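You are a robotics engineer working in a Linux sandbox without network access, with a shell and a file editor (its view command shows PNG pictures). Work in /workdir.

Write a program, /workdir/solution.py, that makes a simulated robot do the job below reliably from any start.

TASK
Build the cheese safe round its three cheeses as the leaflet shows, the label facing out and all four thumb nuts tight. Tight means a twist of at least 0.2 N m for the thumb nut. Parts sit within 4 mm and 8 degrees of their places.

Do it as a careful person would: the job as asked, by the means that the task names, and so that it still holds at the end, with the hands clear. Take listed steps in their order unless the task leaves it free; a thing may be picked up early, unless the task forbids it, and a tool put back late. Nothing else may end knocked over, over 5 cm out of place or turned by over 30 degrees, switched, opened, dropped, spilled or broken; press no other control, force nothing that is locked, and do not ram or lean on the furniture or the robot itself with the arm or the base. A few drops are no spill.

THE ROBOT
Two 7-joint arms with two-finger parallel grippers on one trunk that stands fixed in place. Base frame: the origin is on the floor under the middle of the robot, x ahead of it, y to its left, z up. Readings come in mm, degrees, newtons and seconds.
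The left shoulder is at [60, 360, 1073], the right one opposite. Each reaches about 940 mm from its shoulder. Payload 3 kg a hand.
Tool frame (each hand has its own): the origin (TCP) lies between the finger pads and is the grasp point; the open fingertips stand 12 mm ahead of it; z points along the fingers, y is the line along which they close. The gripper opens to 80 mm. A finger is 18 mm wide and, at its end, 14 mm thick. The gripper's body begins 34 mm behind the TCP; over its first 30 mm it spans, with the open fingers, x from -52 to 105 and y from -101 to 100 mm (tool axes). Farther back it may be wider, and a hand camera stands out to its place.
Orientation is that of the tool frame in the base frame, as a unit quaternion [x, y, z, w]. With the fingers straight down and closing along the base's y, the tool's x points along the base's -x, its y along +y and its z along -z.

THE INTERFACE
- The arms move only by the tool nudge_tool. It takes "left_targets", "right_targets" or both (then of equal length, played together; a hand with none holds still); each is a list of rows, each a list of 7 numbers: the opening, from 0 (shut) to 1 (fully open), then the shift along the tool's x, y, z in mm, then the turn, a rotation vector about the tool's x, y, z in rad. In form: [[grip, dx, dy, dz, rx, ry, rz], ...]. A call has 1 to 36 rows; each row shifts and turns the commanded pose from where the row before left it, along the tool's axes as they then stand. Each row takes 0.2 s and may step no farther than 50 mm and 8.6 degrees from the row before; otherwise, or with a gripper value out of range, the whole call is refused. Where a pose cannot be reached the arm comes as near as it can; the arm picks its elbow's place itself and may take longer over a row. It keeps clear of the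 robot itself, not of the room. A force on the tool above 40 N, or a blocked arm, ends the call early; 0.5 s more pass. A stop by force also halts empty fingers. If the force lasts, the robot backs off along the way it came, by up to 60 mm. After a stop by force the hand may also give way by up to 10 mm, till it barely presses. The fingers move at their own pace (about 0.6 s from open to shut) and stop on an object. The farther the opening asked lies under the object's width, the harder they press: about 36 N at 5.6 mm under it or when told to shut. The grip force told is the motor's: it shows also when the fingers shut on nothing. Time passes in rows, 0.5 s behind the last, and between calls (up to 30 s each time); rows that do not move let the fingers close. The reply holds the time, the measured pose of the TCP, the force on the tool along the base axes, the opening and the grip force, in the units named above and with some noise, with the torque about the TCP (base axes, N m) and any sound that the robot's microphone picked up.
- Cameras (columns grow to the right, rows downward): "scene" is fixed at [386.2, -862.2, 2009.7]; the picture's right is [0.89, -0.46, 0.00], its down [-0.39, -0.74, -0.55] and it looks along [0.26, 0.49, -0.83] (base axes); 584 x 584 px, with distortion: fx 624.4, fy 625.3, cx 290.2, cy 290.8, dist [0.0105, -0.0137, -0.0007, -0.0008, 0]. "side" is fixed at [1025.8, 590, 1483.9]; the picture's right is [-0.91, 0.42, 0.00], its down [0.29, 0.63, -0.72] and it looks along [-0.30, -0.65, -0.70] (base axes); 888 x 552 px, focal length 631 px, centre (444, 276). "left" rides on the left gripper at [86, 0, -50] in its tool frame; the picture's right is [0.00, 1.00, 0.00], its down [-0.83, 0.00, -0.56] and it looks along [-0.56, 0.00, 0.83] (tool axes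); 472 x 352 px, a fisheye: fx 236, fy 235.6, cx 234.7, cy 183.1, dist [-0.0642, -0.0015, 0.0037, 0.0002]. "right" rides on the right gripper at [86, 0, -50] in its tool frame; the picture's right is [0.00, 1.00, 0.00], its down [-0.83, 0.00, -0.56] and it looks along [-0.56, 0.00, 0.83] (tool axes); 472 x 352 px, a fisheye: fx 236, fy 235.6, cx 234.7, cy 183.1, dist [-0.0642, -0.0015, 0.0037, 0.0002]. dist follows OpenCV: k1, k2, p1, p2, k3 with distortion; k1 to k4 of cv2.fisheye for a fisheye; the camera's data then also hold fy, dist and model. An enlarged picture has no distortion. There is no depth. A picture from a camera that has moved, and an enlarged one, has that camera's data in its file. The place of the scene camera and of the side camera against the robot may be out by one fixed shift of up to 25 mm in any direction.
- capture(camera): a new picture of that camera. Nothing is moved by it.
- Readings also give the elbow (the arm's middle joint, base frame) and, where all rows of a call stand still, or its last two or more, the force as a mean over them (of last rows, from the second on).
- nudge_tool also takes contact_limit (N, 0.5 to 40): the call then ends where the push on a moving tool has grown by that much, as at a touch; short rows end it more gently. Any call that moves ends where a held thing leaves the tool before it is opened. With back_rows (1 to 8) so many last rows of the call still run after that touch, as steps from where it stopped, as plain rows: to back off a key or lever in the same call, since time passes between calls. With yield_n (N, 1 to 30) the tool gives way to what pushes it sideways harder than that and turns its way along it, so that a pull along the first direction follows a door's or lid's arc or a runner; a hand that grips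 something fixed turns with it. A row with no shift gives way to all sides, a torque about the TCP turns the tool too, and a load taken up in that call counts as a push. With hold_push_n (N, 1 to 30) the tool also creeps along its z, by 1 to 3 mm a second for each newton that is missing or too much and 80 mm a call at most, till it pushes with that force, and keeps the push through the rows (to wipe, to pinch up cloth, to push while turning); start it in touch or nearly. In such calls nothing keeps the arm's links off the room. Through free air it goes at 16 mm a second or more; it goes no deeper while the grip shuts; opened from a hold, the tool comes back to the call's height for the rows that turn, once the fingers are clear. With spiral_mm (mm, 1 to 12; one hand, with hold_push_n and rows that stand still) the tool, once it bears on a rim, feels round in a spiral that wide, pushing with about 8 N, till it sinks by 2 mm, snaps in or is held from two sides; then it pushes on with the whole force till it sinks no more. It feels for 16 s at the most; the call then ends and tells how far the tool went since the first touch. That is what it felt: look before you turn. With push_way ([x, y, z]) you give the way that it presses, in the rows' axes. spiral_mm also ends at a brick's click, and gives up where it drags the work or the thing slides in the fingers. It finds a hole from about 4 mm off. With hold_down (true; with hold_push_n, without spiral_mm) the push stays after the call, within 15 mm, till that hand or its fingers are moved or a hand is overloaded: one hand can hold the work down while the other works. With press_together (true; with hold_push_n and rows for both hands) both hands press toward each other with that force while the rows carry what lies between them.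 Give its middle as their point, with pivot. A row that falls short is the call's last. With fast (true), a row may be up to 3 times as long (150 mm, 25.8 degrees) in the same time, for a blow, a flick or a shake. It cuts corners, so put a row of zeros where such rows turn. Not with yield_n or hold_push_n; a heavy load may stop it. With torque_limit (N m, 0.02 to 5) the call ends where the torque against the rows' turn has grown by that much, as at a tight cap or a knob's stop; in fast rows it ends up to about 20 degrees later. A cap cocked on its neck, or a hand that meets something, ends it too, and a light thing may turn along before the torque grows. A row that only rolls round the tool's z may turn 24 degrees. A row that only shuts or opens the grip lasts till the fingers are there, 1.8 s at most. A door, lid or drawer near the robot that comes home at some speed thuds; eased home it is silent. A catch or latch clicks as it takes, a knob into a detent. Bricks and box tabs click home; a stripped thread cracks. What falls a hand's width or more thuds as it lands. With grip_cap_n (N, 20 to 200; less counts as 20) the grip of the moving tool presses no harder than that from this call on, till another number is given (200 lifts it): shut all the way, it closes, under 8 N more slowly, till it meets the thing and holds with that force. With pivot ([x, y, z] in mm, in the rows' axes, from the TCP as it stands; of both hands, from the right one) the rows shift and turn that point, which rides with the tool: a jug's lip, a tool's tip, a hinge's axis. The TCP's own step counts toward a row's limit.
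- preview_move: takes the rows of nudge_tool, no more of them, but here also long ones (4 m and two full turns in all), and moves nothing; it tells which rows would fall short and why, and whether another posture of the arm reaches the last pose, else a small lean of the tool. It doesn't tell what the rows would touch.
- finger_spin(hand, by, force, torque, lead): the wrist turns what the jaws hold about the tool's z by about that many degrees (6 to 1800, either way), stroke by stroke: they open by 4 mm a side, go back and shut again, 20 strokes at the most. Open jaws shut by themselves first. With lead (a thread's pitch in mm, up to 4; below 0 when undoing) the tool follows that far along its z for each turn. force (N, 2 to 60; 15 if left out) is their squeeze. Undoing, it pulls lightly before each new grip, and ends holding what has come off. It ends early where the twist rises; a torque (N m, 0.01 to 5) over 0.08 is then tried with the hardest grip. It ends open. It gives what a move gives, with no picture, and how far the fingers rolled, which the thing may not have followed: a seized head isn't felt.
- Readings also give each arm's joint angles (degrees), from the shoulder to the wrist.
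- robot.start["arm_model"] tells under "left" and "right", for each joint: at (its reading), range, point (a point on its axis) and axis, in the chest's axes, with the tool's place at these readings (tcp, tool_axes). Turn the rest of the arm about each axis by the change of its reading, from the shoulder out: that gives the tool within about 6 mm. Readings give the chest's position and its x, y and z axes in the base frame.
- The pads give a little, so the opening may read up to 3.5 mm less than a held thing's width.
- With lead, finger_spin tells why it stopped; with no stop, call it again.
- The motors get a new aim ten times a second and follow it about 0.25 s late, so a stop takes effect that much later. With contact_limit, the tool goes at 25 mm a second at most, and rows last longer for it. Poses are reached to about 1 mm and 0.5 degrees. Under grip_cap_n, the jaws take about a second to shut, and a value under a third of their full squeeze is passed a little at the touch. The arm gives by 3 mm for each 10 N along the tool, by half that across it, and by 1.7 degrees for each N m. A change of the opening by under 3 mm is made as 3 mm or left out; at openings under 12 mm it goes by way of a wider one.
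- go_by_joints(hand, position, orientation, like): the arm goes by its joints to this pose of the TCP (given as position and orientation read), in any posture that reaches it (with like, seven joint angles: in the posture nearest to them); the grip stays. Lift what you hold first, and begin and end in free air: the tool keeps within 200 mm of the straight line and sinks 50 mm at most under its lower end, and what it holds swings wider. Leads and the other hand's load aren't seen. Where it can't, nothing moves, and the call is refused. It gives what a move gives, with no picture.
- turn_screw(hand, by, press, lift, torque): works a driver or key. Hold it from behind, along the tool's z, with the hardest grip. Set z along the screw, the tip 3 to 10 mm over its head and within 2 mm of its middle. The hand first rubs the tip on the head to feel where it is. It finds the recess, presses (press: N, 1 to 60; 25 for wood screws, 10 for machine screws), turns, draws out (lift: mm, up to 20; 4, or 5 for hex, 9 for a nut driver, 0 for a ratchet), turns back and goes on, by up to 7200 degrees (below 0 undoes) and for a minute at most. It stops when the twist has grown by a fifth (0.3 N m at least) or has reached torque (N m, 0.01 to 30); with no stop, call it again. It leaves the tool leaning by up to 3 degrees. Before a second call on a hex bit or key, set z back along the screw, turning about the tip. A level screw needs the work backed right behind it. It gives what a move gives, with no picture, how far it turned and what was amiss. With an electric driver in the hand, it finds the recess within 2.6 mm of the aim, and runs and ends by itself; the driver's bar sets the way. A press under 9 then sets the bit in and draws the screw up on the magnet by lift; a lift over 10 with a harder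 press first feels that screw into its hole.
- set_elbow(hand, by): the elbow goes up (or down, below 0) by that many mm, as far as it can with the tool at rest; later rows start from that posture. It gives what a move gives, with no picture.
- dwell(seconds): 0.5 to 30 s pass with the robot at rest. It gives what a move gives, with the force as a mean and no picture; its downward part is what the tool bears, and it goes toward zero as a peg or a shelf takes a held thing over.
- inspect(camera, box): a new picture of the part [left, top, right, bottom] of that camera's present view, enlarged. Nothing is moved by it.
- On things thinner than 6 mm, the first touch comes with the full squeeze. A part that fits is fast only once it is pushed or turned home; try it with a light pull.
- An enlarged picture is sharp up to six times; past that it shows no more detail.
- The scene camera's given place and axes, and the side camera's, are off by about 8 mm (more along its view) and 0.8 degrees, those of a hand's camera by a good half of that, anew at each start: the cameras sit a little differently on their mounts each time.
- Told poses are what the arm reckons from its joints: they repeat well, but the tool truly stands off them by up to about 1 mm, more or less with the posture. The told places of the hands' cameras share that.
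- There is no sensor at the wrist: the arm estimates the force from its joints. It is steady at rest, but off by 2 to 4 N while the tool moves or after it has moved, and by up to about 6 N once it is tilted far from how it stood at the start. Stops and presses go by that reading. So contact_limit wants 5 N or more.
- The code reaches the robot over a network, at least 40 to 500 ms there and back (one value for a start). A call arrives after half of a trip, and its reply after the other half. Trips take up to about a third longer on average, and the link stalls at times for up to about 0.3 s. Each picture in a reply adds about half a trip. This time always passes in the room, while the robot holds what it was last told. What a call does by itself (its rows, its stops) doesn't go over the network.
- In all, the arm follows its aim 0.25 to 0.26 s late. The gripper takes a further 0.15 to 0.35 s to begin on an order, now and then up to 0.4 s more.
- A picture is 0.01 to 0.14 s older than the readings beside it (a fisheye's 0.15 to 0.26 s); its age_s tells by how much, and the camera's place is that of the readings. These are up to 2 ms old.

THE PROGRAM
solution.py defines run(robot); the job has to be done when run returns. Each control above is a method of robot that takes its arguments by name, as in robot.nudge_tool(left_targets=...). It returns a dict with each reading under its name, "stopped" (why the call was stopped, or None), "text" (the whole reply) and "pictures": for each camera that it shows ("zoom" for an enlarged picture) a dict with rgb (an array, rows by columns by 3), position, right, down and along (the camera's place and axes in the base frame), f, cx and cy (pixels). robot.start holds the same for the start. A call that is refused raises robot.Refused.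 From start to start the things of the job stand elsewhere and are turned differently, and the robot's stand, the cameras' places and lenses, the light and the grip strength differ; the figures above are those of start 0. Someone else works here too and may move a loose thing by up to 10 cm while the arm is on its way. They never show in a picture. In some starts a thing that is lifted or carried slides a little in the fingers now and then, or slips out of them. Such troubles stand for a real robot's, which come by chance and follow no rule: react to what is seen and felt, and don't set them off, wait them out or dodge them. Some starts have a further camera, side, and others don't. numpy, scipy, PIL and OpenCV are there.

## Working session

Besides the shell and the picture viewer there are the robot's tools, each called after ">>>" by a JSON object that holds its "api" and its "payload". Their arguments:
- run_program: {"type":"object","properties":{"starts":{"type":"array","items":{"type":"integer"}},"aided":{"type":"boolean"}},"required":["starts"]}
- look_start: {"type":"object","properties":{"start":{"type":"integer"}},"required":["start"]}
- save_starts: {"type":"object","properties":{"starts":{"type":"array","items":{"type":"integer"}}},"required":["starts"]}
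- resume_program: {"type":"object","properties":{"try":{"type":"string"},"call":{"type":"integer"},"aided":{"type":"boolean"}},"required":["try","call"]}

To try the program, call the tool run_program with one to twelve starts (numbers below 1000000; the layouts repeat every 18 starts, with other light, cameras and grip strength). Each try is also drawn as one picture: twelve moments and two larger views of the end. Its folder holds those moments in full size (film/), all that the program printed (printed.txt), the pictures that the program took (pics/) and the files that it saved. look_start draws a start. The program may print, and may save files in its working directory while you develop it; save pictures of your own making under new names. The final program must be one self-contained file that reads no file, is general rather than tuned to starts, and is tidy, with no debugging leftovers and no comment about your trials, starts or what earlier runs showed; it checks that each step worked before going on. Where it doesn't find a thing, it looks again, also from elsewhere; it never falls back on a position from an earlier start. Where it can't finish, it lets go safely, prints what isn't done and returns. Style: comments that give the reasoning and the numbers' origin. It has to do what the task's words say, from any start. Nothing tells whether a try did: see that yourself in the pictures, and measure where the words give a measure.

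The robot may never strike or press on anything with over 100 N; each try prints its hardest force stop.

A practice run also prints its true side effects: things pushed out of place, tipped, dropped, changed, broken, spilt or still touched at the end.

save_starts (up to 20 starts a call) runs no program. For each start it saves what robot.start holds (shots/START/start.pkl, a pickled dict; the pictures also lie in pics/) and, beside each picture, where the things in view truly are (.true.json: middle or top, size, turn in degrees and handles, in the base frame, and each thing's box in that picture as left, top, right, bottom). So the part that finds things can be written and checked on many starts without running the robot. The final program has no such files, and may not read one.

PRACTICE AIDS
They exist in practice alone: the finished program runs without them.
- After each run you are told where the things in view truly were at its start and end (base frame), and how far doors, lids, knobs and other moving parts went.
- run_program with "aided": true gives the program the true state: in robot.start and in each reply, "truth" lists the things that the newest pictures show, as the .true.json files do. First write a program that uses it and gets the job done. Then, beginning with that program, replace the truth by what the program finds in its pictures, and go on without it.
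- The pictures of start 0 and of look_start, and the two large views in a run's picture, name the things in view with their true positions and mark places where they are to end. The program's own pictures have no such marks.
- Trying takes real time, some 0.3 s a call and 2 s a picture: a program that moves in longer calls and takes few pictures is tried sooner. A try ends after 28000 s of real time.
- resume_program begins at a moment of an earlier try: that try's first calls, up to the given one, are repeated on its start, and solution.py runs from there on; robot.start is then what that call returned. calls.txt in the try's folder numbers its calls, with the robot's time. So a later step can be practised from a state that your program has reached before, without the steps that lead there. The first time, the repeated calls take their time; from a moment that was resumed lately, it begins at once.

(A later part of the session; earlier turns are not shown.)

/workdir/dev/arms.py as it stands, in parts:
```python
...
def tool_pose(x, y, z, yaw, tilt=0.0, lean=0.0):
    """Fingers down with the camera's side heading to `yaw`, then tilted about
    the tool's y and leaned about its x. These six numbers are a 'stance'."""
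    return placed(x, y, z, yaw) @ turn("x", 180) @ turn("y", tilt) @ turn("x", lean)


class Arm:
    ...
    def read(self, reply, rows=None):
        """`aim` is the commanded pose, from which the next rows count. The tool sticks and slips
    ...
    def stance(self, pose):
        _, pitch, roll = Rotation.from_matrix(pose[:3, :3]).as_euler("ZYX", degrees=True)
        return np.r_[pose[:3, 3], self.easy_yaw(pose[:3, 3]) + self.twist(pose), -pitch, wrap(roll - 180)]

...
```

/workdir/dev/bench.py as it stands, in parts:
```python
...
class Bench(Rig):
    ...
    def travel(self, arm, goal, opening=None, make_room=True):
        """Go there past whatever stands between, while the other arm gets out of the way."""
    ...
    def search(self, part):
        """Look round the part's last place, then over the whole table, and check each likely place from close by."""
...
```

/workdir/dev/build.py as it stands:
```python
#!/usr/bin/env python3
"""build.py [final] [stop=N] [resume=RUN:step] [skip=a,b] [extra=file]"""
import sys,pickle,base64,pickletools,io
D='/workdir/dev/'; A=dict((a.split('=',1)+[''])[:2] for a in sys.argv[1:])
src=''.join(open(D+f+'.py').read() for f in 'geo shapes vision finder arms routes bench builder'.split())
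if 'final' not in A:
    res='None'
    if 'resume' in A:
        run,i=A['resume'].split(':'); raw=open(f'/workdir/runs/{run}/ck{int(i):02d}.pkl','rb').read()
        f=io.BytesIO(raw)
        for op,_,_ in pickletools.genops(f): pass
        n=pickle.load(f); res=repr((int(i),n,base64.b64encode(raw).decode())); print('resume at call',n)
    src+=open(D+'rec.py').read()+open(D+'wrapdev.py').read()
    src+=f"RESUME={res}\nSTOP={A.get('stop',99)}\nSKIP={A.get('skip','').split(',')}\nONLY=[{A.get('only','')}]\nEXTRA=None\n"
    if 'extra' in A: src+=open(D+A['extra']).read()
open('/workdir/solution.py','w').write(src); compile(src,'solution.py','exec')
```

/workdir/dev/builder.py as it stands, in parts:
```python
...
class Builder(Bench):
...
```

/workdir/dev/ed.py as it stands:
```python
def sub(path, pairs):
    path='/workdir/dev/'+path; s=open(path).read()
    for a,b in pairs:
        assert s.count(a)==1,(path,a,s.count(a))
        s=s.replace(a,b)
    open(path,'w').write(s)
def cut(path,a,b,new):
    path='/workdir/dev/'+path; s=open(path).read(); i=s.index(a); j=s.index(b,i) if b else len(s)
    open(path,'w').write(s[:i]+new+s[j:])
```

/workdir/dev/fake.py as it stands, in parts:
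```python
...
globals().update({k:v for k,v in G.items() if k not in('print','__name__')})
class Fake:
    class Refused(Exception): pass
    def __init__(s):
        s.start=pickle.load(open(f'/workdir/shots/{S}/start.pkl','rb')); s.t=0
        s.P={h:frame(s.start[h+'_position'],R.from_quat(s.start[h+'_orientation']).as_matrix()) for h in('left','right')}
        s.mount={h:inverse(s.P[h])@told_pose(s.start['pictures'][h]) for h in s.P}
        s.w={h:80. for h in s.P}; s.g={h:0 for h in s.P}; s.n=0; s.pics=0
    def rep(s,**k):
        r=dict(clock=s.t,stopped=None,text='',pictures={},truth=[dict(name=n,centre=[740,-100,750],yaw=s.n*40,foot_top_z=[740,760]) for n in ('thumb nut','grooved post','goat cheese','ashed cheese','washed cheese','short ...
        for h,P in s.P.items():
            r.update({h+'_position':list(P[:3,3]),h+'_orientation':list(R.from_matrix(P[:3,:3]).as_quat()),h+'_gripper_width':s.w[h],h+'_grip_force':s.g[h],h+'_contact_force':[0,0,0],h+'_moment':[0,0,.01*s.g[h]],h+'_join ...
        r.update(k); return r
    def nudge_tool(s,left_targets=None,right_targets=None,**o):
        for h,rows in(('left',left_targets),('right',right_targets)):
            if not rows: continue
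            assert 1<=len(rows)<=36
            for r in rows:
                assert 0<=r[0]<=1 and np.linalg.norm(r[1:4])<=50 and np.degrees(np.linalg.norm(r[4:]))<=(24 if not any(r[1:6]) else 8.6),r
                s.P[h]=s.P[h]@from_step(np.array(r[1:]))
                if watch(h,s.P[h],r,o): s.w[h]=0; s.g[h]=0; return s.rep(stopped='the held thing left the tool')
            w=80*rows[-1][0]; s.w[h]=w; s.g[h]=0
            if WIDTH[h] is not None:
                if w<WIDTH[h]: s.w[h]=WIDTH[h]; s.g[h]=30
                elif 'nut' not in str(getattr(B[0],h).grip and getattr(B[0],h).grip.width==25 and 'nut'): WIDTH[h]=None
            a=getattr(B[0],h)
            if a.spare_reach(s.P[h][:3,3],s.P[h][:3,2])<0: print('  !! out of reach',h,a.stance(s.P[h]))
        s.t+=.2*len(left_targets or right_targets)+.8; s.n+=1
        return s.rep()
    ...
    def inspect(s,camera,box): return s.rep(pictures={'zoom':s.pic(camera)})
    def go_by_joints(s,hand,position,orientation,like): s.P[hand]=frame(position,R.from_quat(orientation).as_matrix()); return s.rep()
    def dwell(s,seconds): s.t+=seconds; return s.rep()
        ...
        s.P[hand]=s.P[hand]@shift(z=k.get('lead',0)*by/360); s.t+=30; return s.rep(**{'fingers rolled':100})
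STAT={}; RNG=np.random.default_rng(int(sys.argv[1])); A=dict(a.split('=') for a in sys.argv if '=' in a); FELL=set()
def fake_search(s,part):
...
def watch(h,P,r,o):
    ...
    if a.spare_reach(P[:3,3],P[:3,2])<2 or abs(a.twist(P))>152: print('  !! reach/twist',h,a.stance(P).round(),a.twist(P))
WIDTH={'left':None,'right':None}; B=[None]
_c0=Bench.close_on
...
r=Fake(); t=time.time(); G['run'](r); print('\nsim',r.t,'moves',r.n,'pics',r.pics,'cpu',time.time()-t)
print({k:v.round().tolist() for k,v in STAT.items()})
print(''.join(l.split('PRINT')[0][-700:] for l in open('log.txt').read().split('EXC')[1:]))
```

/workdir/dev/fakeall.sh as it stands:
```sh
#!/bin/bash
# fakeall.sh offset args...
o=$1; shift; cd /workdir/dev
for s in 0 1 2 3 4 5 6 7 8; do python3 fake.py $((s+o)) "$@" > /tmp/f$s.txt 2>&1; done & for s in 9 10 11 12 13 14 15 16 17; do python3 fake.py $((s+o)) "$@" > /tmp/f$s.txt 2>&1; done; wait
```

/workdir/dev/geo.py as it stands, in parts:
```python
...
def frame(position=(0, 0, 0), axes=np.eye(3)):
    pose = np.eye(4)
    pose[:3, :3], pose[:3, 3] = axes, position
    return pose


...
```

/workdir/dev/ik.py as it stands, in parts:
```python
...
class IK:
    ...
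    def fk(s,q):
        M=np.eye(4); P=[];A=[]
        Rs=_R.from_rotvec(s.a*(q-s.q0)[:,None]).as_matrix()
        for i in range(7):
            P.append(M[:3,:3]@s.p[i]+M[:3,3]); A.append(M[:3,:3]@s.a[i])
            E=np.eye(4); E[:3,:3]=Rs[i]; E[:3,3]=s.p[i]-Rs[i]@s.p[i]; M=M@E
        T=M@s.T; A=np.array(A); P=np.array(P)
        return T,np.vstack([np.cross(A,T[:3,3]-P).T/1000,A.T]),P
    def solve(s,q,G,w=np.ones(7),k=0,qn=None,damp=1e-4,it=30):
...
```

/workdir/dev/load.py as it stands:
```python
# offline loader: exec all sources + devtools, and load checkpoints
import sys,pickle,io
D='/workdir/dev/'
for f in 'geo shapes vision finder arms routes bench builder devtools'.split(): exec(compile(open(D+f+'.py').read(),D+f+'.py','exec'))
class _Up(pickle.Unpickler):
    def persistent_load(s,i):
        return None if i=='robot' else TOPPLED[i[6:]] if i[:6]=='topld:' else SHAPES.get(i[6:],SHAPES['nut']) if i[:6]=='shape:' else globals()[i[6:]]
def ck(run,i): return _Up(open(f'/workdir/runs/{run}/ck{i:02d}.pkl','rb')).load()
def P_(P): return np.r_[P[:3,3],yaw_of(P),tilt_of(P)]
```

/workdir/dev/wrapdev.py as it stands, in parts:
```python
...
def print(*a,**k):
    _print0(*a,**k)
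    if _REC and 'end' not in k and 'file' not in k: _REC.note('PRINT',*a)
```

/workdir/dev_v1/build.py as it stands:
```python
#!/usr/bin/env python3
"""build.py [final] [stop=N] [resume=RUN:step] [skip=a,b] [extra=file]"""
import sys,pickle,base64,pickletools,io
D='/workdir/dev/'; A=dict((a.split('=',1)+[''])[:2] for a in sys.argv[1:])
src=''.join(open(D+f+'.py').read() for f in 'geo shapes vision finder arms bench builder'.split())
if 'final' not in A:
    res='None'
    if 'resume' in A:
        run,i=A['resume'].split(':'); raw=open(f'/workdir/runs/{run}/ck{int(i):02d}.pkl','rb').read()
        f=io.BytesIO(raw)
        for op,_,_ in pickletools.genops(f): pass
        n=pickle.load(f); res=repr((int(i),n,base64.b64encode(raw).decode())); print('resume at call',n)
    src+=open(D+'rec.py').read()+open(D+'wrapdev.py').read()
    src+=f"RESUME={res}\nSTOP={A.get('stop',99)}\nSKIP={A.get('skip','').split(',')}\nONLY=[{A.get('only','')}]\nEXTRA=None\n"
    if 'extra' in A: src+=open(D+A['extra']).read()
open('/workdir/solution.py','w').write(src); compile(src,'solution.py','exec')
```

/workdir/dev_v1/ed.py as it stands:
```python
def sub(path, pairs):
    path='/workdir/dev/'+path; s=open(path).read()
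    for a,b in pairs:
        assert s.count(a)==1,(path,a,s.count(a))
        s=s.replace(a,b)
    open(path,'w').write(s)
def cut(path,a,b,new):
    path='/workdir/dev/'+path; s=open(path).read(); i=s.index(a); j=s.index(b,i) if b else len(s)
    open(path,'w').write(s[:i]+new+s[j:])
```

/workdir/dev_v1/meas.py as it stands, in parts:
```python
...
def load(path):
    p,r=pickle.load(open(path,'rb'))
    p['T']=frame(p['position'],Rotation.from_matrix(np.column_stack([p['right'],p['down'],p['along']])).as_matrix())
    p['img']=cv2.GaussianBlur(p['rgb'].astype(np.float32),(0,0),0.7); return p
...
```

```bash
cd /workdir; cat > /tmp/n.py <<'E'
import re,sys
for run in sys.argv[1:]:
    out=[];prev=None
    for l in open(f'/workdir/runs/{run}/log.txt'):
        if '=====' in l and 'nut' in l: print(run,*out); out=[l.split()[-1]+':']; continue
        if not out: continue
        m=re.search(r'play r(\d+) \[(.*?)\] w([\d.]+) g([\d.]+) F\[(.*?)\] M\[(.*?)\]',l)
        if not m: continue
        n=int(m[1]); z=float(m[2].split()[2]); w=float(m[3]); g=float(m[4]); Mz=float(m[6].split()[2]); Fz=float(m[5].split()[2])
        if n>=15 and w<27 and 'grip_cap' not in l and z<915: out.append(f'[{z:.1f} g{g:.0f} {Mz:.2f}]')
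        if prev and prev[0]==6 and n==1 and w>30: out.append(f'{prev[1]-Mz:.2f}(g{prev[2]:.0f})')
        prev=n,Mz,g
    print(run,*out)
E
python3 /tmp/n.py 016_start20 016_start25
```

```text
016_start20
016_start20 1: [913.9 g17 -0.07] [914.4 g16 -0.12] [913.3 g17 0.03] [912.9 g17 -0.20] [911.4 g17 -0.07] [912.1 g17 -0.04] [909.9 g17 0.03] [909.9 g15 -0.07] [909.4 g28 0.15] 0.01(g28) 0.24(g28)
016_start20 2: [770.6 g22 0.04] [914.6 g17 -0.19] [914.1 g16 -0.12] [913.9 g17 0.00] [912.9 g16 0.13] [912.1 g16 -0.24] [911.5 g17 -0.03] [910.1 g16 -0.17] [909.9 g17 0.14] [909.1 g28 0.04] 0.06(g28) 0.27(g28)
016_start20 3: [914.2 g16 -0.01] [913.9 g17 -0.03] [913.3 g17 -0.13] [912.8 g17 -0.14] [913.1 g16 0.04] [910.2 g17 -0.21] [910.9 g16 -0.13] [909.7 g15 0.00] [909.1 g28 0.13] 0.17(g28) 0.06(g28) 0.17(g28) 0.18(g28) 0.22(g28)
016_start20 4: [913.8 g18 -0.12] [913.2 g17 -0.13] [913.7 g16 -0.08] [912.6 g17 0.05] [912.1 g16 -0.05] [910.9 g16 0.08] [910.2 g17 -0.04] [909.7 g18 -0.03] [909.1 g29 0.22] 0.35(g28)
016_start25
016_start25 1: [913.5 g16 0.19] [913.4 g16 0.22] [912.4 g16 0.02] [912.6 g16 0.13] [910.4 g16 0.03] [910.7 g16 0.16] [911.0 g15 0.12] [908.1 g15 -0.11] [909.0 g27 0.16] -0.06(g26) 0.25(g28)
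016_start25 2: [913.9 g16 0.13] [912.1 g16 -0.06] [912.8 g16 0.06] [912.0 g15 0.13] [911.2 g14 0.05] [910.4 g15 0.18] [909.7 g15 0.08] [909.2 g16 0.06] [909.5 g27 0.14] 0.09(g27) 0.20(g27)
016_start25 3: [914.0 g16 0.08] [913.9 g16 0.02] [912.7 g16 0.29] [912.2 g16 0.25] [911.6 g16 0.03] [910.4 g16 0.09] [909.4 g16 0.12] [909.4 g15 0.12] [909.1 g27 -0.18] -0.07(g27) 0.00(g27) 0.03(g28) 0.22(g27)
016_start25 4: [913.8 g16 -0.08] [912.7 g14 -0.03] [912.2 g16 0.13] [911.6 g16 0.11] [911.1 g17 0.05] [909.3 g16 0.18] [909.7 g16 0.05] [909.0 g16 0.01] [908.9 g27 0.06] -0.01(g26) 0.05(g27) 0.18(g27) 0.13(g27) -0.08(g27) -0.11(g27) 0.11(g27) 0.17(g27)
```

```bash
cd /workdir; cat dev/x3.py; sed -n '/^def .*nut/,$p' dev/x4.py | head -50; grep -h -i "probe\|spin\|rolled" runs/015_start2[13]/log.txt runs/015_start2[13]/printed.txt | cut -c1-260 | head -40
```

```text
def EXTRA(b,S):
    if S not in ONLY: return
    arm=b.right; R=b.robot; N=R.note; nut=b.in_work
    N('===== 21 extra')
    g=nut_grips()[0]; yaw=arm.easy_yaw(nut.place)+100
    b.travel(arm,tool_pose(*nut.place[:2],nut.place[2]+60,yaw),38); b.reach_round(arm,tool_pose(*nut.place[:2],nut.place[2]+15,yaw),g)
    if S==ONLY[0]:
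        for tq in (.25,.4):
            r=R.finger_spin(hand='right',by=90,force=15,torque=tq,lead=1.0); arm.read(r)
            N('SPIN',tq,r['stopped'],arm.stance(arm.pose),{k:v for k,v in r.items() if k[:4] not in ('left','ches','text','pict','righ')})
    else:
        b.set_opening(arm,0)
        for k in range(14):
            b.play({arm:arm.roll(1.5)+arm.still(2)})
        for k in range(4):
            b.play({arm:arm.roll(10,2)+arm.still(2)})
    b.set_opening(arm,38); b.lift(arm,40)
def nuts(b,S):
    arm=b.right; R=b.robot; N=R.note
    def look(tag=''):
        M=np.array(R.last['right_moment']); R.inspect(camera='right',box=[190,130,280,220])
        t=_tr(R,'nut',arm.pose[:3,3]); o=_tr(R,'roof',arm.pose[:3,3])
        N('T',tag,'toolyaw %.1f'%arm.stance(arm.pose)[3],'z %.1f'%arm.pose[2,3],'Mz',M[2],'w',arm.width,'g',arm.squeeze,_s(t),o and o['yaw'])
        return t['yaw'] if t else None
    def back(nut,shut,to=STROKE/2):
        arm.opening=33.; up=tool_pose(*arm.aim[:2,3],nut.place[2]+NUT_HOLD,yaw_of(arm.aim))
        rows=arm.still(1)+arm.rows([up],5.)+arm.roll(arm.twist(arm.aim)-to); arm.opening=shut; b.play({arm:rows+arm.still(1)})
    def roll(nut,deg,step,still=0):
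        seated=b.base.place[2]+EAVES+ROOF; lead=min(deg/360,nut.place[2]-seated)
        b.play({arm:arm.rows([raised(arm.aim,-lead)],1.)+arm.roll(deg,step)+arm.still(still)}); nut.pose=raised(nut.pose,-lead)
    def probe(nut):
        back(nut,0.); look('probe')
        for k in range(3):
            for j in range(3): roll(nut,2,2,2); look('+2')
            b.set_opening(arm,33); look('open'); b.set_opening(arm,0); look('shut')
        for j in range(3): roll(nut,20,4,2); look('+20')
        b.set_opening(arm,33); look('open')
    def spin(nut,**k):
        r=R.finger_spin(hand='right',lead=1.0,**k); arm.read(r); N('SPIN',k,_extra(r),r['text'][:400].replace('\n',' ')); arm.opening=arm.width; look('spun')
        nut.pose=shift(*nut.place[:2],max(arm.pose[2,3]-NUT_HOLD,b.base.place[2]+EAVES+ROOF)); return r
    for i,proto in enumerate({21:'13',23:'42'}[S]):
        N('=====',21+i,'proto',proto)
        nut=b.start_nut(RODS[i]); b.leave(arm); look('started')
        if i==0: N('TRUTHKEYS',type(R.last.get('truth')),str(R.last.get('truth'))[:600])
        if proto in '13':
            for k in range(7): back(nut,22.); roll(nut,STROKE,23.9); look('stroke')
        if proto=='1':
            done=0
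            for k in range(4):
                back(nut,22.); y=look('back')
                for j in range(7):
                    roll(nut,40,10,2); y2=look('+40')
                    done+=abs(wrap(y-y2))<25; y=y2
                    if done>1: break
                if done>1: break
            probe(nut)
        if proto=='3':
            for k in range(3):
                r=spin(nut,by=500,force=15,torque=.3)
                if r['fingers rolled']<490: break
            probe(nut)
        if proto=='4':
            for k in range(11): back(nut,0.); roll(nut,STROKE,23.9,2); look('stroke')
            probe(nut)
        if proto=='2':
            for k in range(4): back(nut,22.); roll(nut,STROKE,23.9); look('stroke')
            for k in range(2):
[246 420] T probe toolyaw 349.9 z 909.0 Mz 0.02 w 24.4 g 26.9 {'centre': [742.0, -549.0, 903.0], 'yaw': 111.0, 'tilt': 0, 'foot_top_z': [894.0, 912.0]} -90.0
[326 576] SPIN {'by': 500, 'force': 15, 'torque': 0.3} {'stopped': None, 'clock': 576.2, 'fingers rolled': 500.0, 'strokes': 4} clock: 576.2 left_position: [641.6, 468.5, 1021.8] left_orientation: [0.001, 1.0, 0.003, -0.002] left_contact_force: [0.5, 0.3, 0.2]
[328 618] SPIN {'by': 500, 'force': 15, 'torque': 0.3} {'stopped': None, 'clock': 618.4, 'fingers rolled': 500.0, 'strokes': 5} clock: 618.4 left_position: [641.6, 468.5, 1021.8] left_orientation: [0.001, 1.0, 0.003, -0.002] left_contact_force: [-0.4, 0.9, 0.3
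[330 647] stopped finger_spin the twist at the wrist rose to the torque asked for
[330 647] SPIN {'by': 500, 'force': 15, 'torque': 0.3} {'stopped': 'the twist at the wrist rose to the torque asked for', 'clock': 647.4, 'fingers rolled': 223.0, 'strokes': 4} clock: 647.4 left_position: [641.6, 468.5, 1021.8] left_orientation: [0.001, 1.0, 0
[333 652] T probe toolyaw 365.2 z 909.7 Mz 0.09 w 24.1 g 27.0 {'centre': [744.0, -359.0, 903.0], 'yaw': -16.0, 'tilt': 0, 'foot_top_z': [894.0, 912.0]} -90.0
[243 453] T probe toolyaw 350.9 z 909.4 Mz -0.04 w 23.9 g 42.6 {'centre': [737.0, -533.0, 903.0], 'yaw': 13.0, 'tilt': 0, 'foot_top_z': [894.0, 912.0]} -94.0
[314 612] SPIN {'by': 1500, 'force': 25, 'torque': 0.25} {'stopped': None, 'clock': 611.9, 'fingers rolled': 930.0, 'strokes': 6} clock: 611.9 left_position: [640.6, 469.7, 1020.8] left_orientation: [0.0, 1.0, 0.002, -0.003] left_contact_force: [1.3, -0.6, 0.6
[317 617] T probe toolyaw 366.7 z 910.6 Mz -0.14 w 23.9 g 42.7 {'centre': [737.0, -533.0, 903.0], 'yaw': 12.0, 'tilt': 0, 'foot_top_z': [894.0, 912.0]} -94.0
```

```bash
cd /workdir; for s in 21 23; do echo S $s; grep -hE "^\[[0-9]+ [0-9]+\] (T |=====.*proto|SPIN|stopped finger)" runs/015_start$s/log.txt | sed -E "s/\{'centre'.*'yaw': ([-0-9.]+).*foot_top_z': \[([0-9.]+).*/nut \1 \2/; s/^\[[0-9 ]*\] T //; s/toolyaw //; s/ z [0-9.]+//; s/ w [0-9.]+//; s/\.0//g" | cut -c1-110 | tr '\n' ';' | fold -w 4000; echo; done; sed -n '/proto==.2/,$p' dev/x4.py | head -16
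```

```text
S 21
[185 300] ===== 21 proto 1;started 70.2 Mz 0.24 g 27.4 nut 113 900;stroke 69.2 Mz 05 g 14.8 nut -156 899;stroke 69.3 Mz 03 g 14.7 nut -66 898;stroke 69.6 Mz 08 g 14.2 nut 24 898;stroke 69.2 Mz 0.12 g 15.2 nut 114 897;stroke 69.5 Mz 05 g 16.5 nut -163 896;stroke 69.8 Mz 09 g 16.1 nut -83 895;stroke 69.2 Mz -0.12 g 16 nut -5 895;back 349.6 Mz 0.14 g 16 nut -5 895;+40 309.7 Mz 04 g 16.4 nut -45 894;+40 269.8 Mz 0.14 g 16.4 nut -85 894;+40 229.5 Mz 0.17 g 16.7 nut -124 894;+40 189.6 Mz 03 g 16.1 nut -162 894;+40 149.5 Mz 08 g 14.5 nut 164 894;+40 110 Mz 0.26 g 14.6 nut 124 894;+40 69.4 Mz -0.15 g 15 nut 111 894;back 349.7 Mz 04 g 16.3 nut 111 894;+40 309.4 Mz -03 g 14.9 nut 111 894;probe 349.9 Mz 02 g 26.9 nut 111 894;+2 347.9 Mz 07 g 27 nut 111 894;+2 345.9 Mz 02 g 26.7 nut 111 894;+2 343.8 Mz 0.15 g 27.1 nut 111 894;open 343.8 Mz 08 g 0.1 nut 111 894;shut 343.8 Mz 09 g 27 nut 111 894;+2 341.6 Mz 0.1 g 27.2 nut 111 894;+2 339.4 Mz 06 g 26.8 nut 111 894;+2 337.7 Mz 0.18 g 27.4 nut 111 894;open 337.7 Mz 0.12 g 0 nut 111 894;shut 337.6 Mz -06 g 26.6 nut 111 894;+2 335.9 Mz 0.25 g 27.4 nut 111 894;+2 334 Mz 0.4 g 26.6 nut 110 894;+2 332 Mz 0.44 g 27.3 nut 109 894;open 331.5 Mz 0.22 g 0.1 nut 108 894;shut 331.5 Mz 0.15 g 26.9 nut 108 894;+20 311.6 Mz 01 g 26.9 nut 105 894;+20 292 Mz 0.26 g 27.2 nut 105 894;+20 271.6 Mz -02 g 27.1 nut 105 894;open 271.6 Mz 09 g 0.1 nut 105 894;[288 455] ===== 22 proto 3;started 365.3 Mz 0.3 g 26.9 nut -9 900;stroke 84.8 Mz 0.2 g 16.2 nut 71 899;stroke 85.4 Mz 0.14 g 15.7 nut 153 898;stroke 85.1 Mz 06 g 16.1 nut -126 898;stroke 85.4 Mz 08 g 16.2 nut -48 897;stroke 84.6 Mz 0.12 g 14.9 nut 40 896;stroke 85.2 Mz 08 g 16.1 nut 121 895;stroke 85.1 Mz 0.1 g 16.4 nut -159 895;[326 576] SPIN {'by': 500, 'force': 15, 'torque': 0.3} {'stopped':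 None, 'clock': 576.2, 'fingers rolled': 500;spun 125.4 Mz 07 g 0.1 nut -11 894;[328 618] SPIN {'by': 500, 'force': 15, 'torque': 0.3} {'stopped': None, 'clock': 618.4, 'fingers rolled': 500;spun 165.6 Mz 01 g 0 nut -13 894;[330 647] stopped finger_spin the twist at the wrist rose to the torque asked for;[330 647] SPIN {'by': 500, 'force': 15, 'torque': 0.3} {'stopped': 'the twist at the wrist rose to the torque ;spun 118.2 Mz 07 g 0 nut -16 894;probe 365.2 Mz 09 g 27 nut -16 894;+2 362.7 Mz 0.12 g 27.3 nut -16 894;+2 361.1 Mz 0.14 g 26.9 nut -16 894;+2 359.2 Mz 07 g 26.5 nut -16 894;open 359.2 Mz 06 g 0 nut -16 894;shut 359.2 Mz 0.14 g 27 nut -16 894;+2 357.6 Mz 0.36 g 26.9 nut -16 894;+2 355.5 Mz 0.34 g 27 nut -16 894;+2 353.3 Mz 0.42 g 27.1 nut -16 894;open 353.1 Mz 0.15 g 0 nut -16 894;shut 353.1 Mz 0.1 g 26.5 nut -16 894;+2 351.5 Mz 0.33 g 27.5 nut -16 894;+2 349.3 Mz 0.36 g 27.1 nut -16 894;+2 347.3 Mz 0.29 g 27 nut -16 894;open 347.3 Mz 09 g 0 nut -16 894;shut 347.3 Mz 01 g 27.1 nut -16 894;+20 327.4 Mz 0.1 g 27.2 nut -16 894;+20 307.1 Mz -05 g 27 nut -16 894;+20 287.2 Mz 05 g 27.2 nut -16 894;open 287.2 Mz -07 g 0.1 nut -16 894;
S 23
[192 328] ===== 21 proto 4;started 350.4 Mz -0.15 g 43.4 nut 32 900;stroke 70.6 Mz -0.25 g 43 nut 114 899;stroke 70.6 Mz -0.29 g 43 nut -167 898;stroke 70.5 Mz -0.14 g 42.8 nut -89 898;stroke 70.9 Mz -0.19 g 43 nut -6 897;stroke 70.6 Mz -0.34 g 42.7 nut 73 896;stroke 70.4 Mz -0.1 g 42.5 nut 149 895;stroke 70.6 Mz -0.18 g 43.3 nut -131 894;stroke 70.9 Mz -0.36 g 42.6 nut 14 894;stroke 70.7 Mz -0.17 g 42.7 nut 13 894;stroke 70.7 Mz -07 g 42.6 nut 13 894;stroke 70.6 Mz -0.23 g 42.9 nut 13 894;probe 350.9 Mz -04 g 42.6 nut 13 894;+2 349.2 Mz -05 g 43.5 nut 13 894;+2 347.1 Mz 06 g 43.3 nut 13 894;+2 345.1 Mz 05 g 42.8 nut 12 894;open 344.9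 Mz -0.25 g 0 nut 12 894;shut 344.9 Mz -0.39 g 43.3 nut 12 894;+2 343.1 Mz -0.25 g 43.5 nut 12 894;+2 341 Mz -06 g 43.1 nut 12 894;+2 339 Mz -0.2 g 43.1 nut 12 894;open 338.8 Mz -0.31 g 0 nut 12 894;shut 338.8 Mz -0.41 g 42.9 nut 12 894;+2 336.8 Mz -0.15 g 43.2 nut 12 894;+2 334.9 Mz -0.27 g 42.9 nut 12 894;+2 332.7 Mz -0.31 g 43.5 nut 12 894;open 332.6 Mz -0.19 g 0 nut 12 894;shut 332.5 Mz -0.37 g 42.7 nut 12 894;+20 313 Mz -0.1 g 43.1 nut 12 894;+20 293.4 Mz 0.39 g 42.6 nut 12 894;+20 272.4 Mz -0.25 g 42.8 nut 12 894;open 272.8 Mz -0.18 g 0.1 nut 12 894;[285 492] ===== 22 proto 2;started 366.1 Mz -0.23 g 43.1 nut 12 894;stroke 86.6 Mz -0.25 g 17.4 nut 12 894;stroke 86.1 Mz -0.27 g 16.7 nut 12 894;stroke 86.4 Mz -0.29 g 19.6 nut 12 894;stroke 86.3 Mz -0.16 g 16.8 nut 12 894;[314 612] SPIN {'by': 1500, 'force': 25, 'torque': 0.25} {'stopped': None, 'clock': 611.9, 'fingers rolled': 9;spun 55.9 Mz -0.18 g 0.1 nut 12 894;probe 366.7 Mz -0.14 g 42.7 nut 12 894;+2 364.4 Mz -0.25 g 43.6 nut 12 894;+2 362.6 Mz -0.22 g 42.8 nut 12 894;+2 360.5 Mz -0.28 g 42.6 nut 12 894;open 360.5 Mz -0.3 g 0.1 nut 12 894;shut 360.5 Mz -0.3 g 43.1 nut 12 894;+2 358.7 Mz -0.35 g 43.1 nut 12 894;+2 356.6 Mz -0.29 g 43.4 nut 12 894;+2 354.5 Mz -0.28 g 42.9 nut 12 894;open 354.5 Mz -0.29 g 0 nut 12 894;shut 354.5 Mz -0.28 g 43.5 nut 12 894;+2 352.3 Mz -0.34 g 42.8 nut 12 894;+2 350.5 Mz -0.28 g 43 nut 12 894;+2 348.4 Mz -0.3 g 42.8 nut 12 894;open 348.4 Mz -0.28 g 0.1 nut 12 894;shut 348.4 Mz -0.28 g 43.4 nut 12 894;+20 328.4 Mz -0.31 g 43.3 nut 12 894;+20 308.3 Mz -0.17 g 42.6 nut 12 894;+20 288.3 Mz -0.21 g 43.2 nut 12 894;open 288.3 Mz -0.22 g 0 nut 12 894;
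        if proto=='2':
            for k in range(4): back(nut,22.); roll(nut,STROKE,23.9); look('stroke')
            for k in range(2):
                r=spin(nut,by=1500,force=25,torque=.25)
                if r['fingers rolled']<1490: break
            probe(nut)
        b.let_go(arm); b.check_base(arm); nut.seat=shift(*RODS[i],EAVES+ROOF); b.look(arm,[nut])
def _drop(b,arm,part,spot,height,tilt=0,way=(30,0,20)):
    R=b.robot; N=R.note; others=[p.place+(0,0,p.shape.high[2]/2) if not hasattr(p,'c') else p.c for p in b.parts if p is not part]
    goal=b.tool_for(arm,placed(*spot,TABLE+height,yaw_of(b.pose_of(part))))
    if abs(arm.twist(goal))>100: goal=b.tool_for(arm,placed(*spot,TABLE+height,yaw_of(b.pose_of(part))-arm.twist(goal)))
    b.travel(arm,goal)
    cl=b.cloud()
    for yw in (0,40,-40,80,-80,120,-120) if tilt else ():
        g=goal@turn('z',yw)@turn('y',tilt)
        if arm.reaches(g,20) and all(clearance(p,arm.opening,cl,arm.held)>15 for p in arm.route([g],10,5)): b.move({arm:[g]}); break
```

```bash
cd /workdir/dev; cat > /tmp/e.py <<'E'
exec(open('ed.py').read())
sub('fake.py',[("class Fake:\n","exec(open('/workdir/dev/ik.py').read())\nclass Fake:\n"),
("s.n=0; s.pics=0\n","""s.n=0; s.pics=0
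        s.ik={h:IK(s.start['arm_model'][h]) for h in s.P}; s.q={h:s.ik[h].solve(np.radians(s.start[h+'_joint angles']),s.P[h])[0] for h in s.P}
"""),
("h+'_joint angles':[0]*7}","h+'_joint angles':list(np.degrees(s.q[h]))}"),
("""                if watch(h""","""                if any(r[1:]):
                    s.q[h],e=s.ik[h].solve(s.q[h],s.P[h]); q=np.degrees(s.q[h]); JS.append((h,*q))
                    if (e>2e-3 or q[5]<6) and s.n!=WARN[0]: WARN[0]=s.n; print('  !! joints',h,'miss' if e>2e-3 else 'wrist',q.round().astype(int).tolist(),getattr(B[0],h).stance(s.P[h]).round().astype(int).tolist(),getattr(getattr(B[0],h).held,'kind',''))
                if watch(h"""),
("s.P[hand]=frame(position,R.from_quat(orientation).as_matrix()); return","s.P[hand]=frame(position,R.from_quat(orientation).as_matrix()); s.q[hand]=s.ik[hand].solve(np.radians(like),s.P[hand],it=99)[0]; return"),
("STAT={};","JS=[]; WARN=[0]; STAT={};"),
("print({k:v.round","for h in('left','right'):\n    J_=np.array([j[1:] for j in JS if j[0]==h]); print('RANGE',h,J_.min(0).round().astype(int).tolist(),J_.max(0).round().astype(int).tolist())\nprint({k:v.round")])
E
python3 /tmp/e.py; cat > /tmp/k.py <<'E'
exec(open('/workdir/dev/load.py').read()); exec(open('/workdir/dev/ik.py').read())
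st=pickle.load(open('/workdir/shots/0/start.pkl','rb'))
print(st['arm_model']['right']['range'])
for h,y in(('left',470),('right',-540)):
  ik=IK(st['arm_model'][h]); G=tool_pose(640,y,1060,180)
  for j3 in(-60,-30,0,30,45,60,75,90,100):
    q=np.radians([-15-j3*.9,12+abs(j3)/3,j3,113,-j3/2,55,-15.])
    for _ in range(3): q[2]=np.radians(j3); q,e=ik.solve(q,G,w=np.array([1,1,1e-6,1,1,1,1]),it=99)
    print(h,np.degrees(q).round(),ik.fk(q)[2][3].round(),e<1e-3)
E
python3 /tmp/k.py; python3 build.py stop=16; ./fakeall.sh 0; for s in $(seq 0 17); do echo $s $(grep -c "joints.*miss" /tmp/f$s.txt) $(grep "RANGE left" /tmp/f$s.txt); done; grep -h "RANGE right" /tmp/f1?.txt
```

```text
[[-164.0, 164.0], [-99.0, 99.0], [-164.0, 164.0], [6.0, 174.0], [-164.0, 164.0], [-33.0, 179.0], [-209.0, 119.0]]
left [ 45.  15. -60. 110.  14.  63. -21.] [ 196.  325. 1368.] True
left [ 18.   9. -30. 110.   5.  62. -14.] [ 187.  363. 1374.] True
left [-11.   8.  -0. 110.  -0.  62. -11.] [ 182.  383. 1375.] True
left [-39.   9.  30. 110.  -5.  62.  -7.] [ 179.  404. 1374.] True
left [-53.  11.  45. 110.  -9.  62.  -5.] [ 176.  419. 1372.] True
left [-67.  15.  60. 110. -14.  63.  -1.] [ 173.  442. 1368.] True
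left [-78.  24.  75. 109. -26.  66.   7.] [ 169.  489. 1352.] True
left [-82.  47.  90. 107. -48.  79.  20.] [ 173.  577. 1289.] True
left [-80.  66. 100. 105. -65.  93.  28.] [ 190.  625. 1213.] True
right [ 37.  20. -60. 106.  19.  65. -30.] [ 219. -330. 1357.] True
right [ 11.  12. -30. 106.   7.  63. -22.] [ 202. -375. 1367.] True
right [-17.  11.  -0. 106.  -0.  63. -17.] [ 194. -401. 1368.] True
right [-45.  12.  30. 106.  -7.  63. -13.] [ 186. -428. 1367.] True
right [-59.  15.  45. 106. -12.  64.  -9.] [ 181. -446. 1364.] True
right [-71.  20.  60. 106. -19.  65.  -5.] [ 174. -475. 1357.] True
right [-81.  31.  75. 105. -32.  70.   3.] [ 166. -525. 1334.] True
right [-85.  52.  90. 103. -52.  82.  15.] [ 164. -600. 1269.] True
right [-83.  69. 100. 101. -67.  95.  21.] [ 176. -637. 1201.] True
0 3 RANGE left [-78, -3, -122, 25, -164, -33, -128] [44, 91, 79, 132, 10, 67, 119]
1 0 RANGE left [-76, 3, -6, 57, -50, -22, -94] [18, 88, 75, 136, 22, 67, 51]
2 0 RANGE left [-64, -5, -14, 57, -37, -19, -104] [19, 80, 66, 133, 48, 58, 5]
3 5 RANGE left [-75, 6, -122, 30, -164, -33, -58] [53, 84, 72, 132, 1, 69, 119]
4 3 RANGE left [-78, -3, -122, 35, -150, -33, -94] [87, 92, 79, 134, 4, 65, 119]
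5 3 RANGE left [-76, 7, -122, 23, -150, -33, -78] [81, 90, 76, 123, 4, 63, 119]
6 5 RANGE left [-77, 2, -122, 35, -153, -33, -165] [58, 84, 75, 136, 9, 68, 119]
7 2 RANGE left [-81, 3, -121, 23, -150, -33, -67] [64, 94, 87, 137, 3, 70, 119]
8 0 RANGE left [-67, -7, -10, 56, -35, -22, -109] [24, 81, 69, 131, 47, 68, 8]
9 3 RANGE left [-79, 3, -122, 35, -162, -33, -98] [61, 92, 79, 147, 7, 68, 119]
10 2 RANGE left [-86, -12, -121, 23, -161, -33, -89] [61, 93, 85, 138, 20, 69, 119]
11 0 RANGE left [-54, -4, -9, 59, -13, -16, -118] [25, 77, 59, 133, 55, 67, 5]
12 5 RANGE left [-77, 3, -122, 23, -164, -33, -166] [52, 84, 78, 134, 9, 68, 119]
13 5 RANGE left [-80, 7, -122, 23, -150, -33, -78] [61, 92, 84, 139, 3, 67, 119]
14 6 RANGE left [-67, 7, -122, 27, -157, -33, -60] [63, 82, 65, 129, 1, 59, 119]
15 0 RANGE left [-79, -14, -12, 56, -72, -24, -112] [18, 92, 79, 133, 51, 66, 28]
16 0 RANGE left [-78, -2, -12, 56, -65, -20, -110] [26, 92, 79, 136, 46, 67, 25]
17 0 RANGE left [-74, 6, -5, 57, -43, -22, -96] [18, 81, 70, 135, 28, 67, 44]
RANGE right [-86, -2, -13, 56, -43, 26, -139] [37, 65, 74, 130, 14, 81, 69]
RANGE right [-50, 0, -21, 48, -30, 25, -179] [39, 72, 52, 128, 16, 83, 89]
RANGE right [-65, -4, -13, 46, -43, 24, -179] [19, 74, 66, 129, 12, 88, 97]
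RANGE right [-88, -2, -19, 47, -44, 25, -169] [30, 74, 91, 128, 14, 88, 96]
RANGE right [-38, -4, -24, 49, -24, 26, -149] [38, 64, 28, 137, 18, 80, 62]
RANGE right [-46, 1, -25, 49, -34, 23, -177] [40, 72, 48, 127, 19, 77, 86]
RANGE right [-84, 0, -17, 44, -37, 26, -179] [32, 73, 85, 127, 12, 83, 91]
RANGE right [-48, 1, -26, 48, -34, 27, -137] [43, 73, 48, 130, 19, 81, 87]
```

```bash
cd /workdir/dev; cat > /tmp/e.py <<'E'
exec(open('ed.py').read())
sub('fake.py',[("WIDTH={'left'","""if 'like' in A:
    _fp=Builder.fetch_panel
    def fp(s,kind):
        s.travel(s.left,s.left.rest); r=s.robot._r; r.q['left']=r.ik['left'].solve(np.radians(eval(A['like'])),r.P['left'],it=99)[0]; return _fp(s,kind)
    Builder.fetch_panel=fp
WIDTH={'left'""")])
E
python3 /tmp/e.py; for L in "[-81,35,83,108,-37,72,13]" "[-82,47,90,107,-48,79,20]" "[-80,66,100,105,-65,93,28]"; do echo $L; ./fakeall.sh 0 "like=$L"; for s in $(seq 0 17); do echo $s $(grep -c "joints.*miss" /tmp/f$s.txt) $(grep "RANGE left" /tmp/f$s.txt | tr -d ,); done; done
```

```text
[-81,35,83,108,-37,72,13]
0 3 RANGE left [-80 -3 -122 25 -164 -33 -128] [37 93 81 128 4 67 119]
1 3 RANGE left [-80 3 -122 32 -164 -33 -68] [37 92 81 123 1 68 119]
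2 3 RANGE left [-80 -5 -122 24 -164 -33 -61] [37 92 81 132 4 68 119]
3 3 RANGE left [-79 6 -122 30 -164 -33 -61] [37 92 80 125 1 69 119]
4 1 RANGE left [-81 -3 -16 56 -127 7 -94] [21 95 84 134 3 75 119]
5 1 RANGE left [-80 7 -14 56 -122 -3 -78] [20 94 82 119 3 69 119]
6 3 RANGE left [-79 2 -122 29 -164 -33 -165] [37 92 79 126 6 68 119]
7 3 RANGE left [-80 3 -122 25 -162 -33 -67] [37 92 80 130 1 68 119]
8 0 RANGE left [-84 -7 -10 56 -123 -3 -66] [24 93 86 127 2 69 83]
9 4 RANGE left [-80 3 -122 27 -162 -33 -98] [38 93 81 133 4 68 119]
10 3 RANGE left [-80 -12 -122 23 -164 -33 -89] [38 92 80 136 4 66 119]
11 0 RANGE left [-82 -4 -9 56 -108 3 -81] [25 93 86 133 2 69 53]
12 3 RANGE left [-80 3 -122 35 -164 -33 -166] [37 93 82 128 7 68 119]
13 5 RANGE left [-80 8 -122 24 -164 -33 -78] [37 86 79 131 3 65 119]
14 5 RANGE left [-81 7 -6 57 -136 4 -60] [14 99 90 125 1 108 119]
15 0 RANGE left [-84 -14 -12 56 -122 -4 -75] [18 93 80 133 3 67 83]
16 4 RANGE left [-80 -2 -122 30 -164 -33 -80] [37 93 81 128 2 68 119]
17 3 RANGE left [-80 6 -122 33 -164 -33 -67] [37 92 81 124 1 68 119]
[-82,47,90,107,-48,79,20]
0 3 RANGE left [-81 -3 -122 25 -164 -33 -128] [37 94 85 128 4 70 119]
1 0 RANGE left [-86 3 -6 55 -122 6 -67] [18 94 86 128 1 74 71]
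2 0 RANGE left [-81 -5 -14 55 -118 4 -60] [19 94 87 132 4 75 63]
3 3 RANGE left [-81 6 -122 30 -164 -33 -60] [37 93 86 125 1 69 119]
4 1 RANGE left [-81 -3 -16 56 -129 12 -94] [21 96 86 134 3 85 119]
5 1 RANGE left [-81 7 -14 56 -123 3 -78] [20 95 85 118 3 72 119]
6 3 RANGE left [-81 2 -122 31 -157 -33 -165] [37 93 86 126 6 69 119]
7 0 RANGE left [-82 3 -7 56 -133 -27 -67] [23 93 87 129 1 70 100]
8 0 RANGE left [-86 -7 -10 55 -123 12 -65] [24 94 88 127 2 73 69]
9 3 RANGE left [-81 3 -122 35 -162 -33 -98] [38 94 86 135 4 71 119]
10 3 RANGE left [-82 -12 -122 23 -164 -33 -89] [38 93 86 136 4 69 119]
11 0 RANGE left [-84 -4 -9 56 -111 17 -81] [25 95 90 133 2 75 41]
12 3 RANGE left [-82 3 -122 35 -164 -33 -166] [37 94 87 127 7 70 119]
13 3 RANGE left [-82 8 -122 32 -145 -33 -78] [37 92 86 130 3 68 119]
14 4 RANGE left [-81 7 -6 56 -136 10 -60] [14 99 90 123 1 108 119]
15 0 RANGE left [-85 -14 -12 56 -122 11 -75] [18 94 87 133 3 73 69]
16 0 RANGE left [-85 -2 -12 56 -117 5 -80] [26 95 86 128 2 74 61]
17 0 RANGE left [-86 6 -5 55 -122 7 -67] [18 94 86 127 1 74 69]
[-80,66,100,105,-65,93,28]
0 0 RANGE left [-81 -3 -20 55 -129 12 -128] [29 98 95 128 4 84 89]
1 0 RANGE left [-91 3 -6 55 -128 29 -63] [18 99 96 127 1 87 55]
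2 0 RANGE left [-85 -5 -14 54 -125 29 -60] [19 99 96 132 4 88 49]
3 0 RANGE left [-87 6 -4 55 -132 16 -59] [21 97 96 130 1 83 87]
4 1 RANGE left [-81 -3 -16 55 -130 22 -94] [21 98 96 134 3 88 119]
5 0 RANGE left [-81 7 -14 55 -128 20 -78] [20 99 95 119 3 85 115]
6 0 RANGE left [-81 2 -26 56 -130 6 -165] [31 96 96 131 6 84 102]
7 0 RANGE left [-84 3 -7 55 -133 3 -67] [23 97 96 135 1 84 89]
8 0 RANGE left [-89 -7 -10 55 -128 32 -63] [24 99 96 127 2 86 53]
9 0 RANGE left [-81 3 -17 55 -133 14 -98] [27 98 96 139 4 84 94]
10 0 RANGE left [-89 -12 -17 55 -133 15 -89] [22 98 96 136 4 83 87]
11 0 RANGE left [-87 -4 -9 55 -118 36 -81] [25 99 97 133 2 89 31]
12 0 RANGE left [-81 3 -24 55 -133 11 -166] [33 98 96 134 7 84 95]
13 0 RANGE left [-87 8 -11 55 -134 -1 -78] [17 96 96 136 3 83 94]
14 1 RANGE left [-81 7 -6 56 -136 21 -60] [14 99 96 123 1 109 119]
15 0 RANGE left [-89 -14 -12 55 -128 32 -75] [18 99 96 133 3 86 52]
16 0 RANGE left [-89 -2 -12 55 -124 26 -80] [26 99 96 128 2 87 47]
17 0 RANGE left [-92 6 -5 55 -127 30 -63] [18 99 96 126 1 87 53]
```

```bash
cd /workdir/dev; for L in "[70,30,-78,108,32,68,-32]" "[80,47,-90,107,50,79,-45]" "[80,62,-98,105,62,90,-50]"; do echo $L; ./fakeall.sh 0 "like=$L"; for s in $(seq 0 17); do echo $s $(grep -c "joints.*miss" /tmp/f$s.txt) $(grep "RANGE left" /tmp/f$s.txt | tr -d , | sed 's/RANGE left//'); done; done
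```

```text
[70,30,-78,108,32,68,-32]
0 0 [-12 -3 -88 54 -15 -1 -131] [74 73 17 128 127 77 7]
1 0 [-14 3 -80 55 -16 14 -140] [65 66 18 127 121 72 51]
2 0 [-12 -5 -79 54 -8 15 -135] [65 66 10 132 116 70 5]
3 0 [-13 6 -83 55 -19 -1 -136] [71 67 20 129 126 77 10]
4 0 [-60 -3 -77 55 -32 -24 -99] [102 84 66 134 79 62 41]
5 0 [-48 7 -76 55 -22 -24 -100] [98 88 61 120 78 62 45]
6 0 [-12 2 -91 54 -18 -9 -165] [88 75 23 135 129 81 10]
7 0 [-12 3 -84 54 -12 -5 -131] [74 70 15 135 132 76 21]
8 0 [-12 -7 -79 54 -8 14 -139] [67 68 9 127 122 70 8]
9 0 [-12 3 -91 55 -12 -3 -116] [89 67 14 134 138 80 16]
10 0 [-12 -12 -83 55 -6 -4 -135] [74 67 9 136 131 73 14]
11 0 [-12 -4 -78 54 -13 22 -140] [66 67 15 133 114 73 5]
12 0 [-12 3 -86 54 -19 -7 -166] [81 68 24 134 129 75 0]
13 0 [-12 8 -87 54 -7 -5 -131] [74 72 11 138 134 78 6]
14 0 [-39 7 -78 56 -14 -22 -92] [111 89 57 125 69 61 60]
15 0 [-12 -14 -79 54 -5 14 -141] [66 68 9 133 122 75 8]
16 0 [-12 -2 -78 54 -12 17 -141] [65 67 13 128 116 74 8]
17 0 [-14 6 -80 55 -16 14 -140] [65 66 17 127 121 72 44]
[80,47,-90,107,50,79,-45]
0 0 [-12 -3 -96 54 -15 19 -128] [84 83 17 130 128 88 7]
1 0 [-14 3 -91 54 -16 31 -142] [75 74 18 128 124 85 51]
2 0 [-12 -5 -91 53 -8 33 -136] [75 73 10 132 122 80 5]
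3 0 [-13 6 -95 54 -19 19 -134] [80 76 20 131 125 87 10]
4 0 [-12 -3 -100 54 -6 16 -108] [105 93 10 134 128 95 36]
5 0 [-12 7 -98 54 -11 17 -106] [101 95 14 118 127 92 41]
6 0 [-12 2 -98 55 -18 18 -165] [96 84 23 137 130 91 4]
7 0 [-12 3 -96 54 -12 18 -126] [88 80 15 137 128 88 21]
8 0 [-12 -7 -91 54 -8 33 -141] [78 75 9 127 125 84 8]
9 0 [-12 3 -98 55 -12 18 -107] [98 81 14 138 133 91 16]
10 0 [-12 -12 -95 54 -6 19 -132] [85 78 9 136 128 87 14]
11 0 [-12 -4 -89 54 -13 39 -143] [75 74 15 133 120 85 5]
12 0 [-12 3 -96 55 -19 19 -166] [93 80 24 136 127 91 0]
13 0 [-12 8 -97 54 -7 18 -124] [86 81 11 140 130 89 6]
14 0 [-12 7 -98 55 -13 18 -105] [114 96 17 123 125 92 55]
15 0 [-12 -14 -91 54 -5 32 -144] [76 75 9 133 124 88 8]
16 0 [-12 -2 -90 54 -12 33 -143] [74 74 13 128 121 87 8]
17 0 [-14 6 -91 54 -16 32 -142] [75 73 17 127 124 85 44]
[80,62,-98,105,62,90,-50]
0 0 [-12 -3 -103 55 -15 33 -128] [90 94 17 132 133 100 7]
1 0 [-14 3 -99 54 -16 37 -142] [83 82 18 130 129 100 51]
2 0 [-12 -5 -99 54 -8 34 -135] [82 82 10 132 128 93 5]
3 0 [-13 6 -104 55 -19 32 -129] [86 89 20 133 132 102 10]
4 0 [-12 -3 -108 55 -6 30 -105] [108 99 10 134 138 107 34]
5 0 [-12 7 -107 55 -11 28 -103] [104 99 14 118 136 105 40]
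6 0 [-12 2 -105 56 -18 32 -165] [100 96 23 138 135 103 4]
7 0 [-12 3 -104 55 -12 32 -118] [96 89 15 139 133 101 21]
8 0 [-12 -7 -99 54 -8 36 -140] [86 83 9 127 130 99 8]
9 0 [-12 3 -105 56 -12 33 -102] [103 93 14 140 137 102 16]
10 0 [-12 -12 -103 55 -6 31 -128] [92 88 9 137 132 100 14]
11 0 [-12 -4 -97 55 -13 40 -143] [81 81 15 133 127 99 5]
12 0 [-12 3 -105 56 -19 32 -166] [98 92 24 138 133 108 0]
13 0 [-12 8 -105 55 -7 32 -115] [92 90 11 142 135 102 6]
14 0 [-12 7 -107 56 -13 26 -104] [115 99 17 123 135 105 54]
15 0 [-12 -14 -99 55 -5 33 -144] [84 83 9 133 130 102 8]
16 0 [-12 -2 -98 55 -12 37 -144] [81 82 13 130 128 101 8]
17 0 [-14 6 -99 54 -16 42 -142] [82 82 17 129 130 100 44]
```

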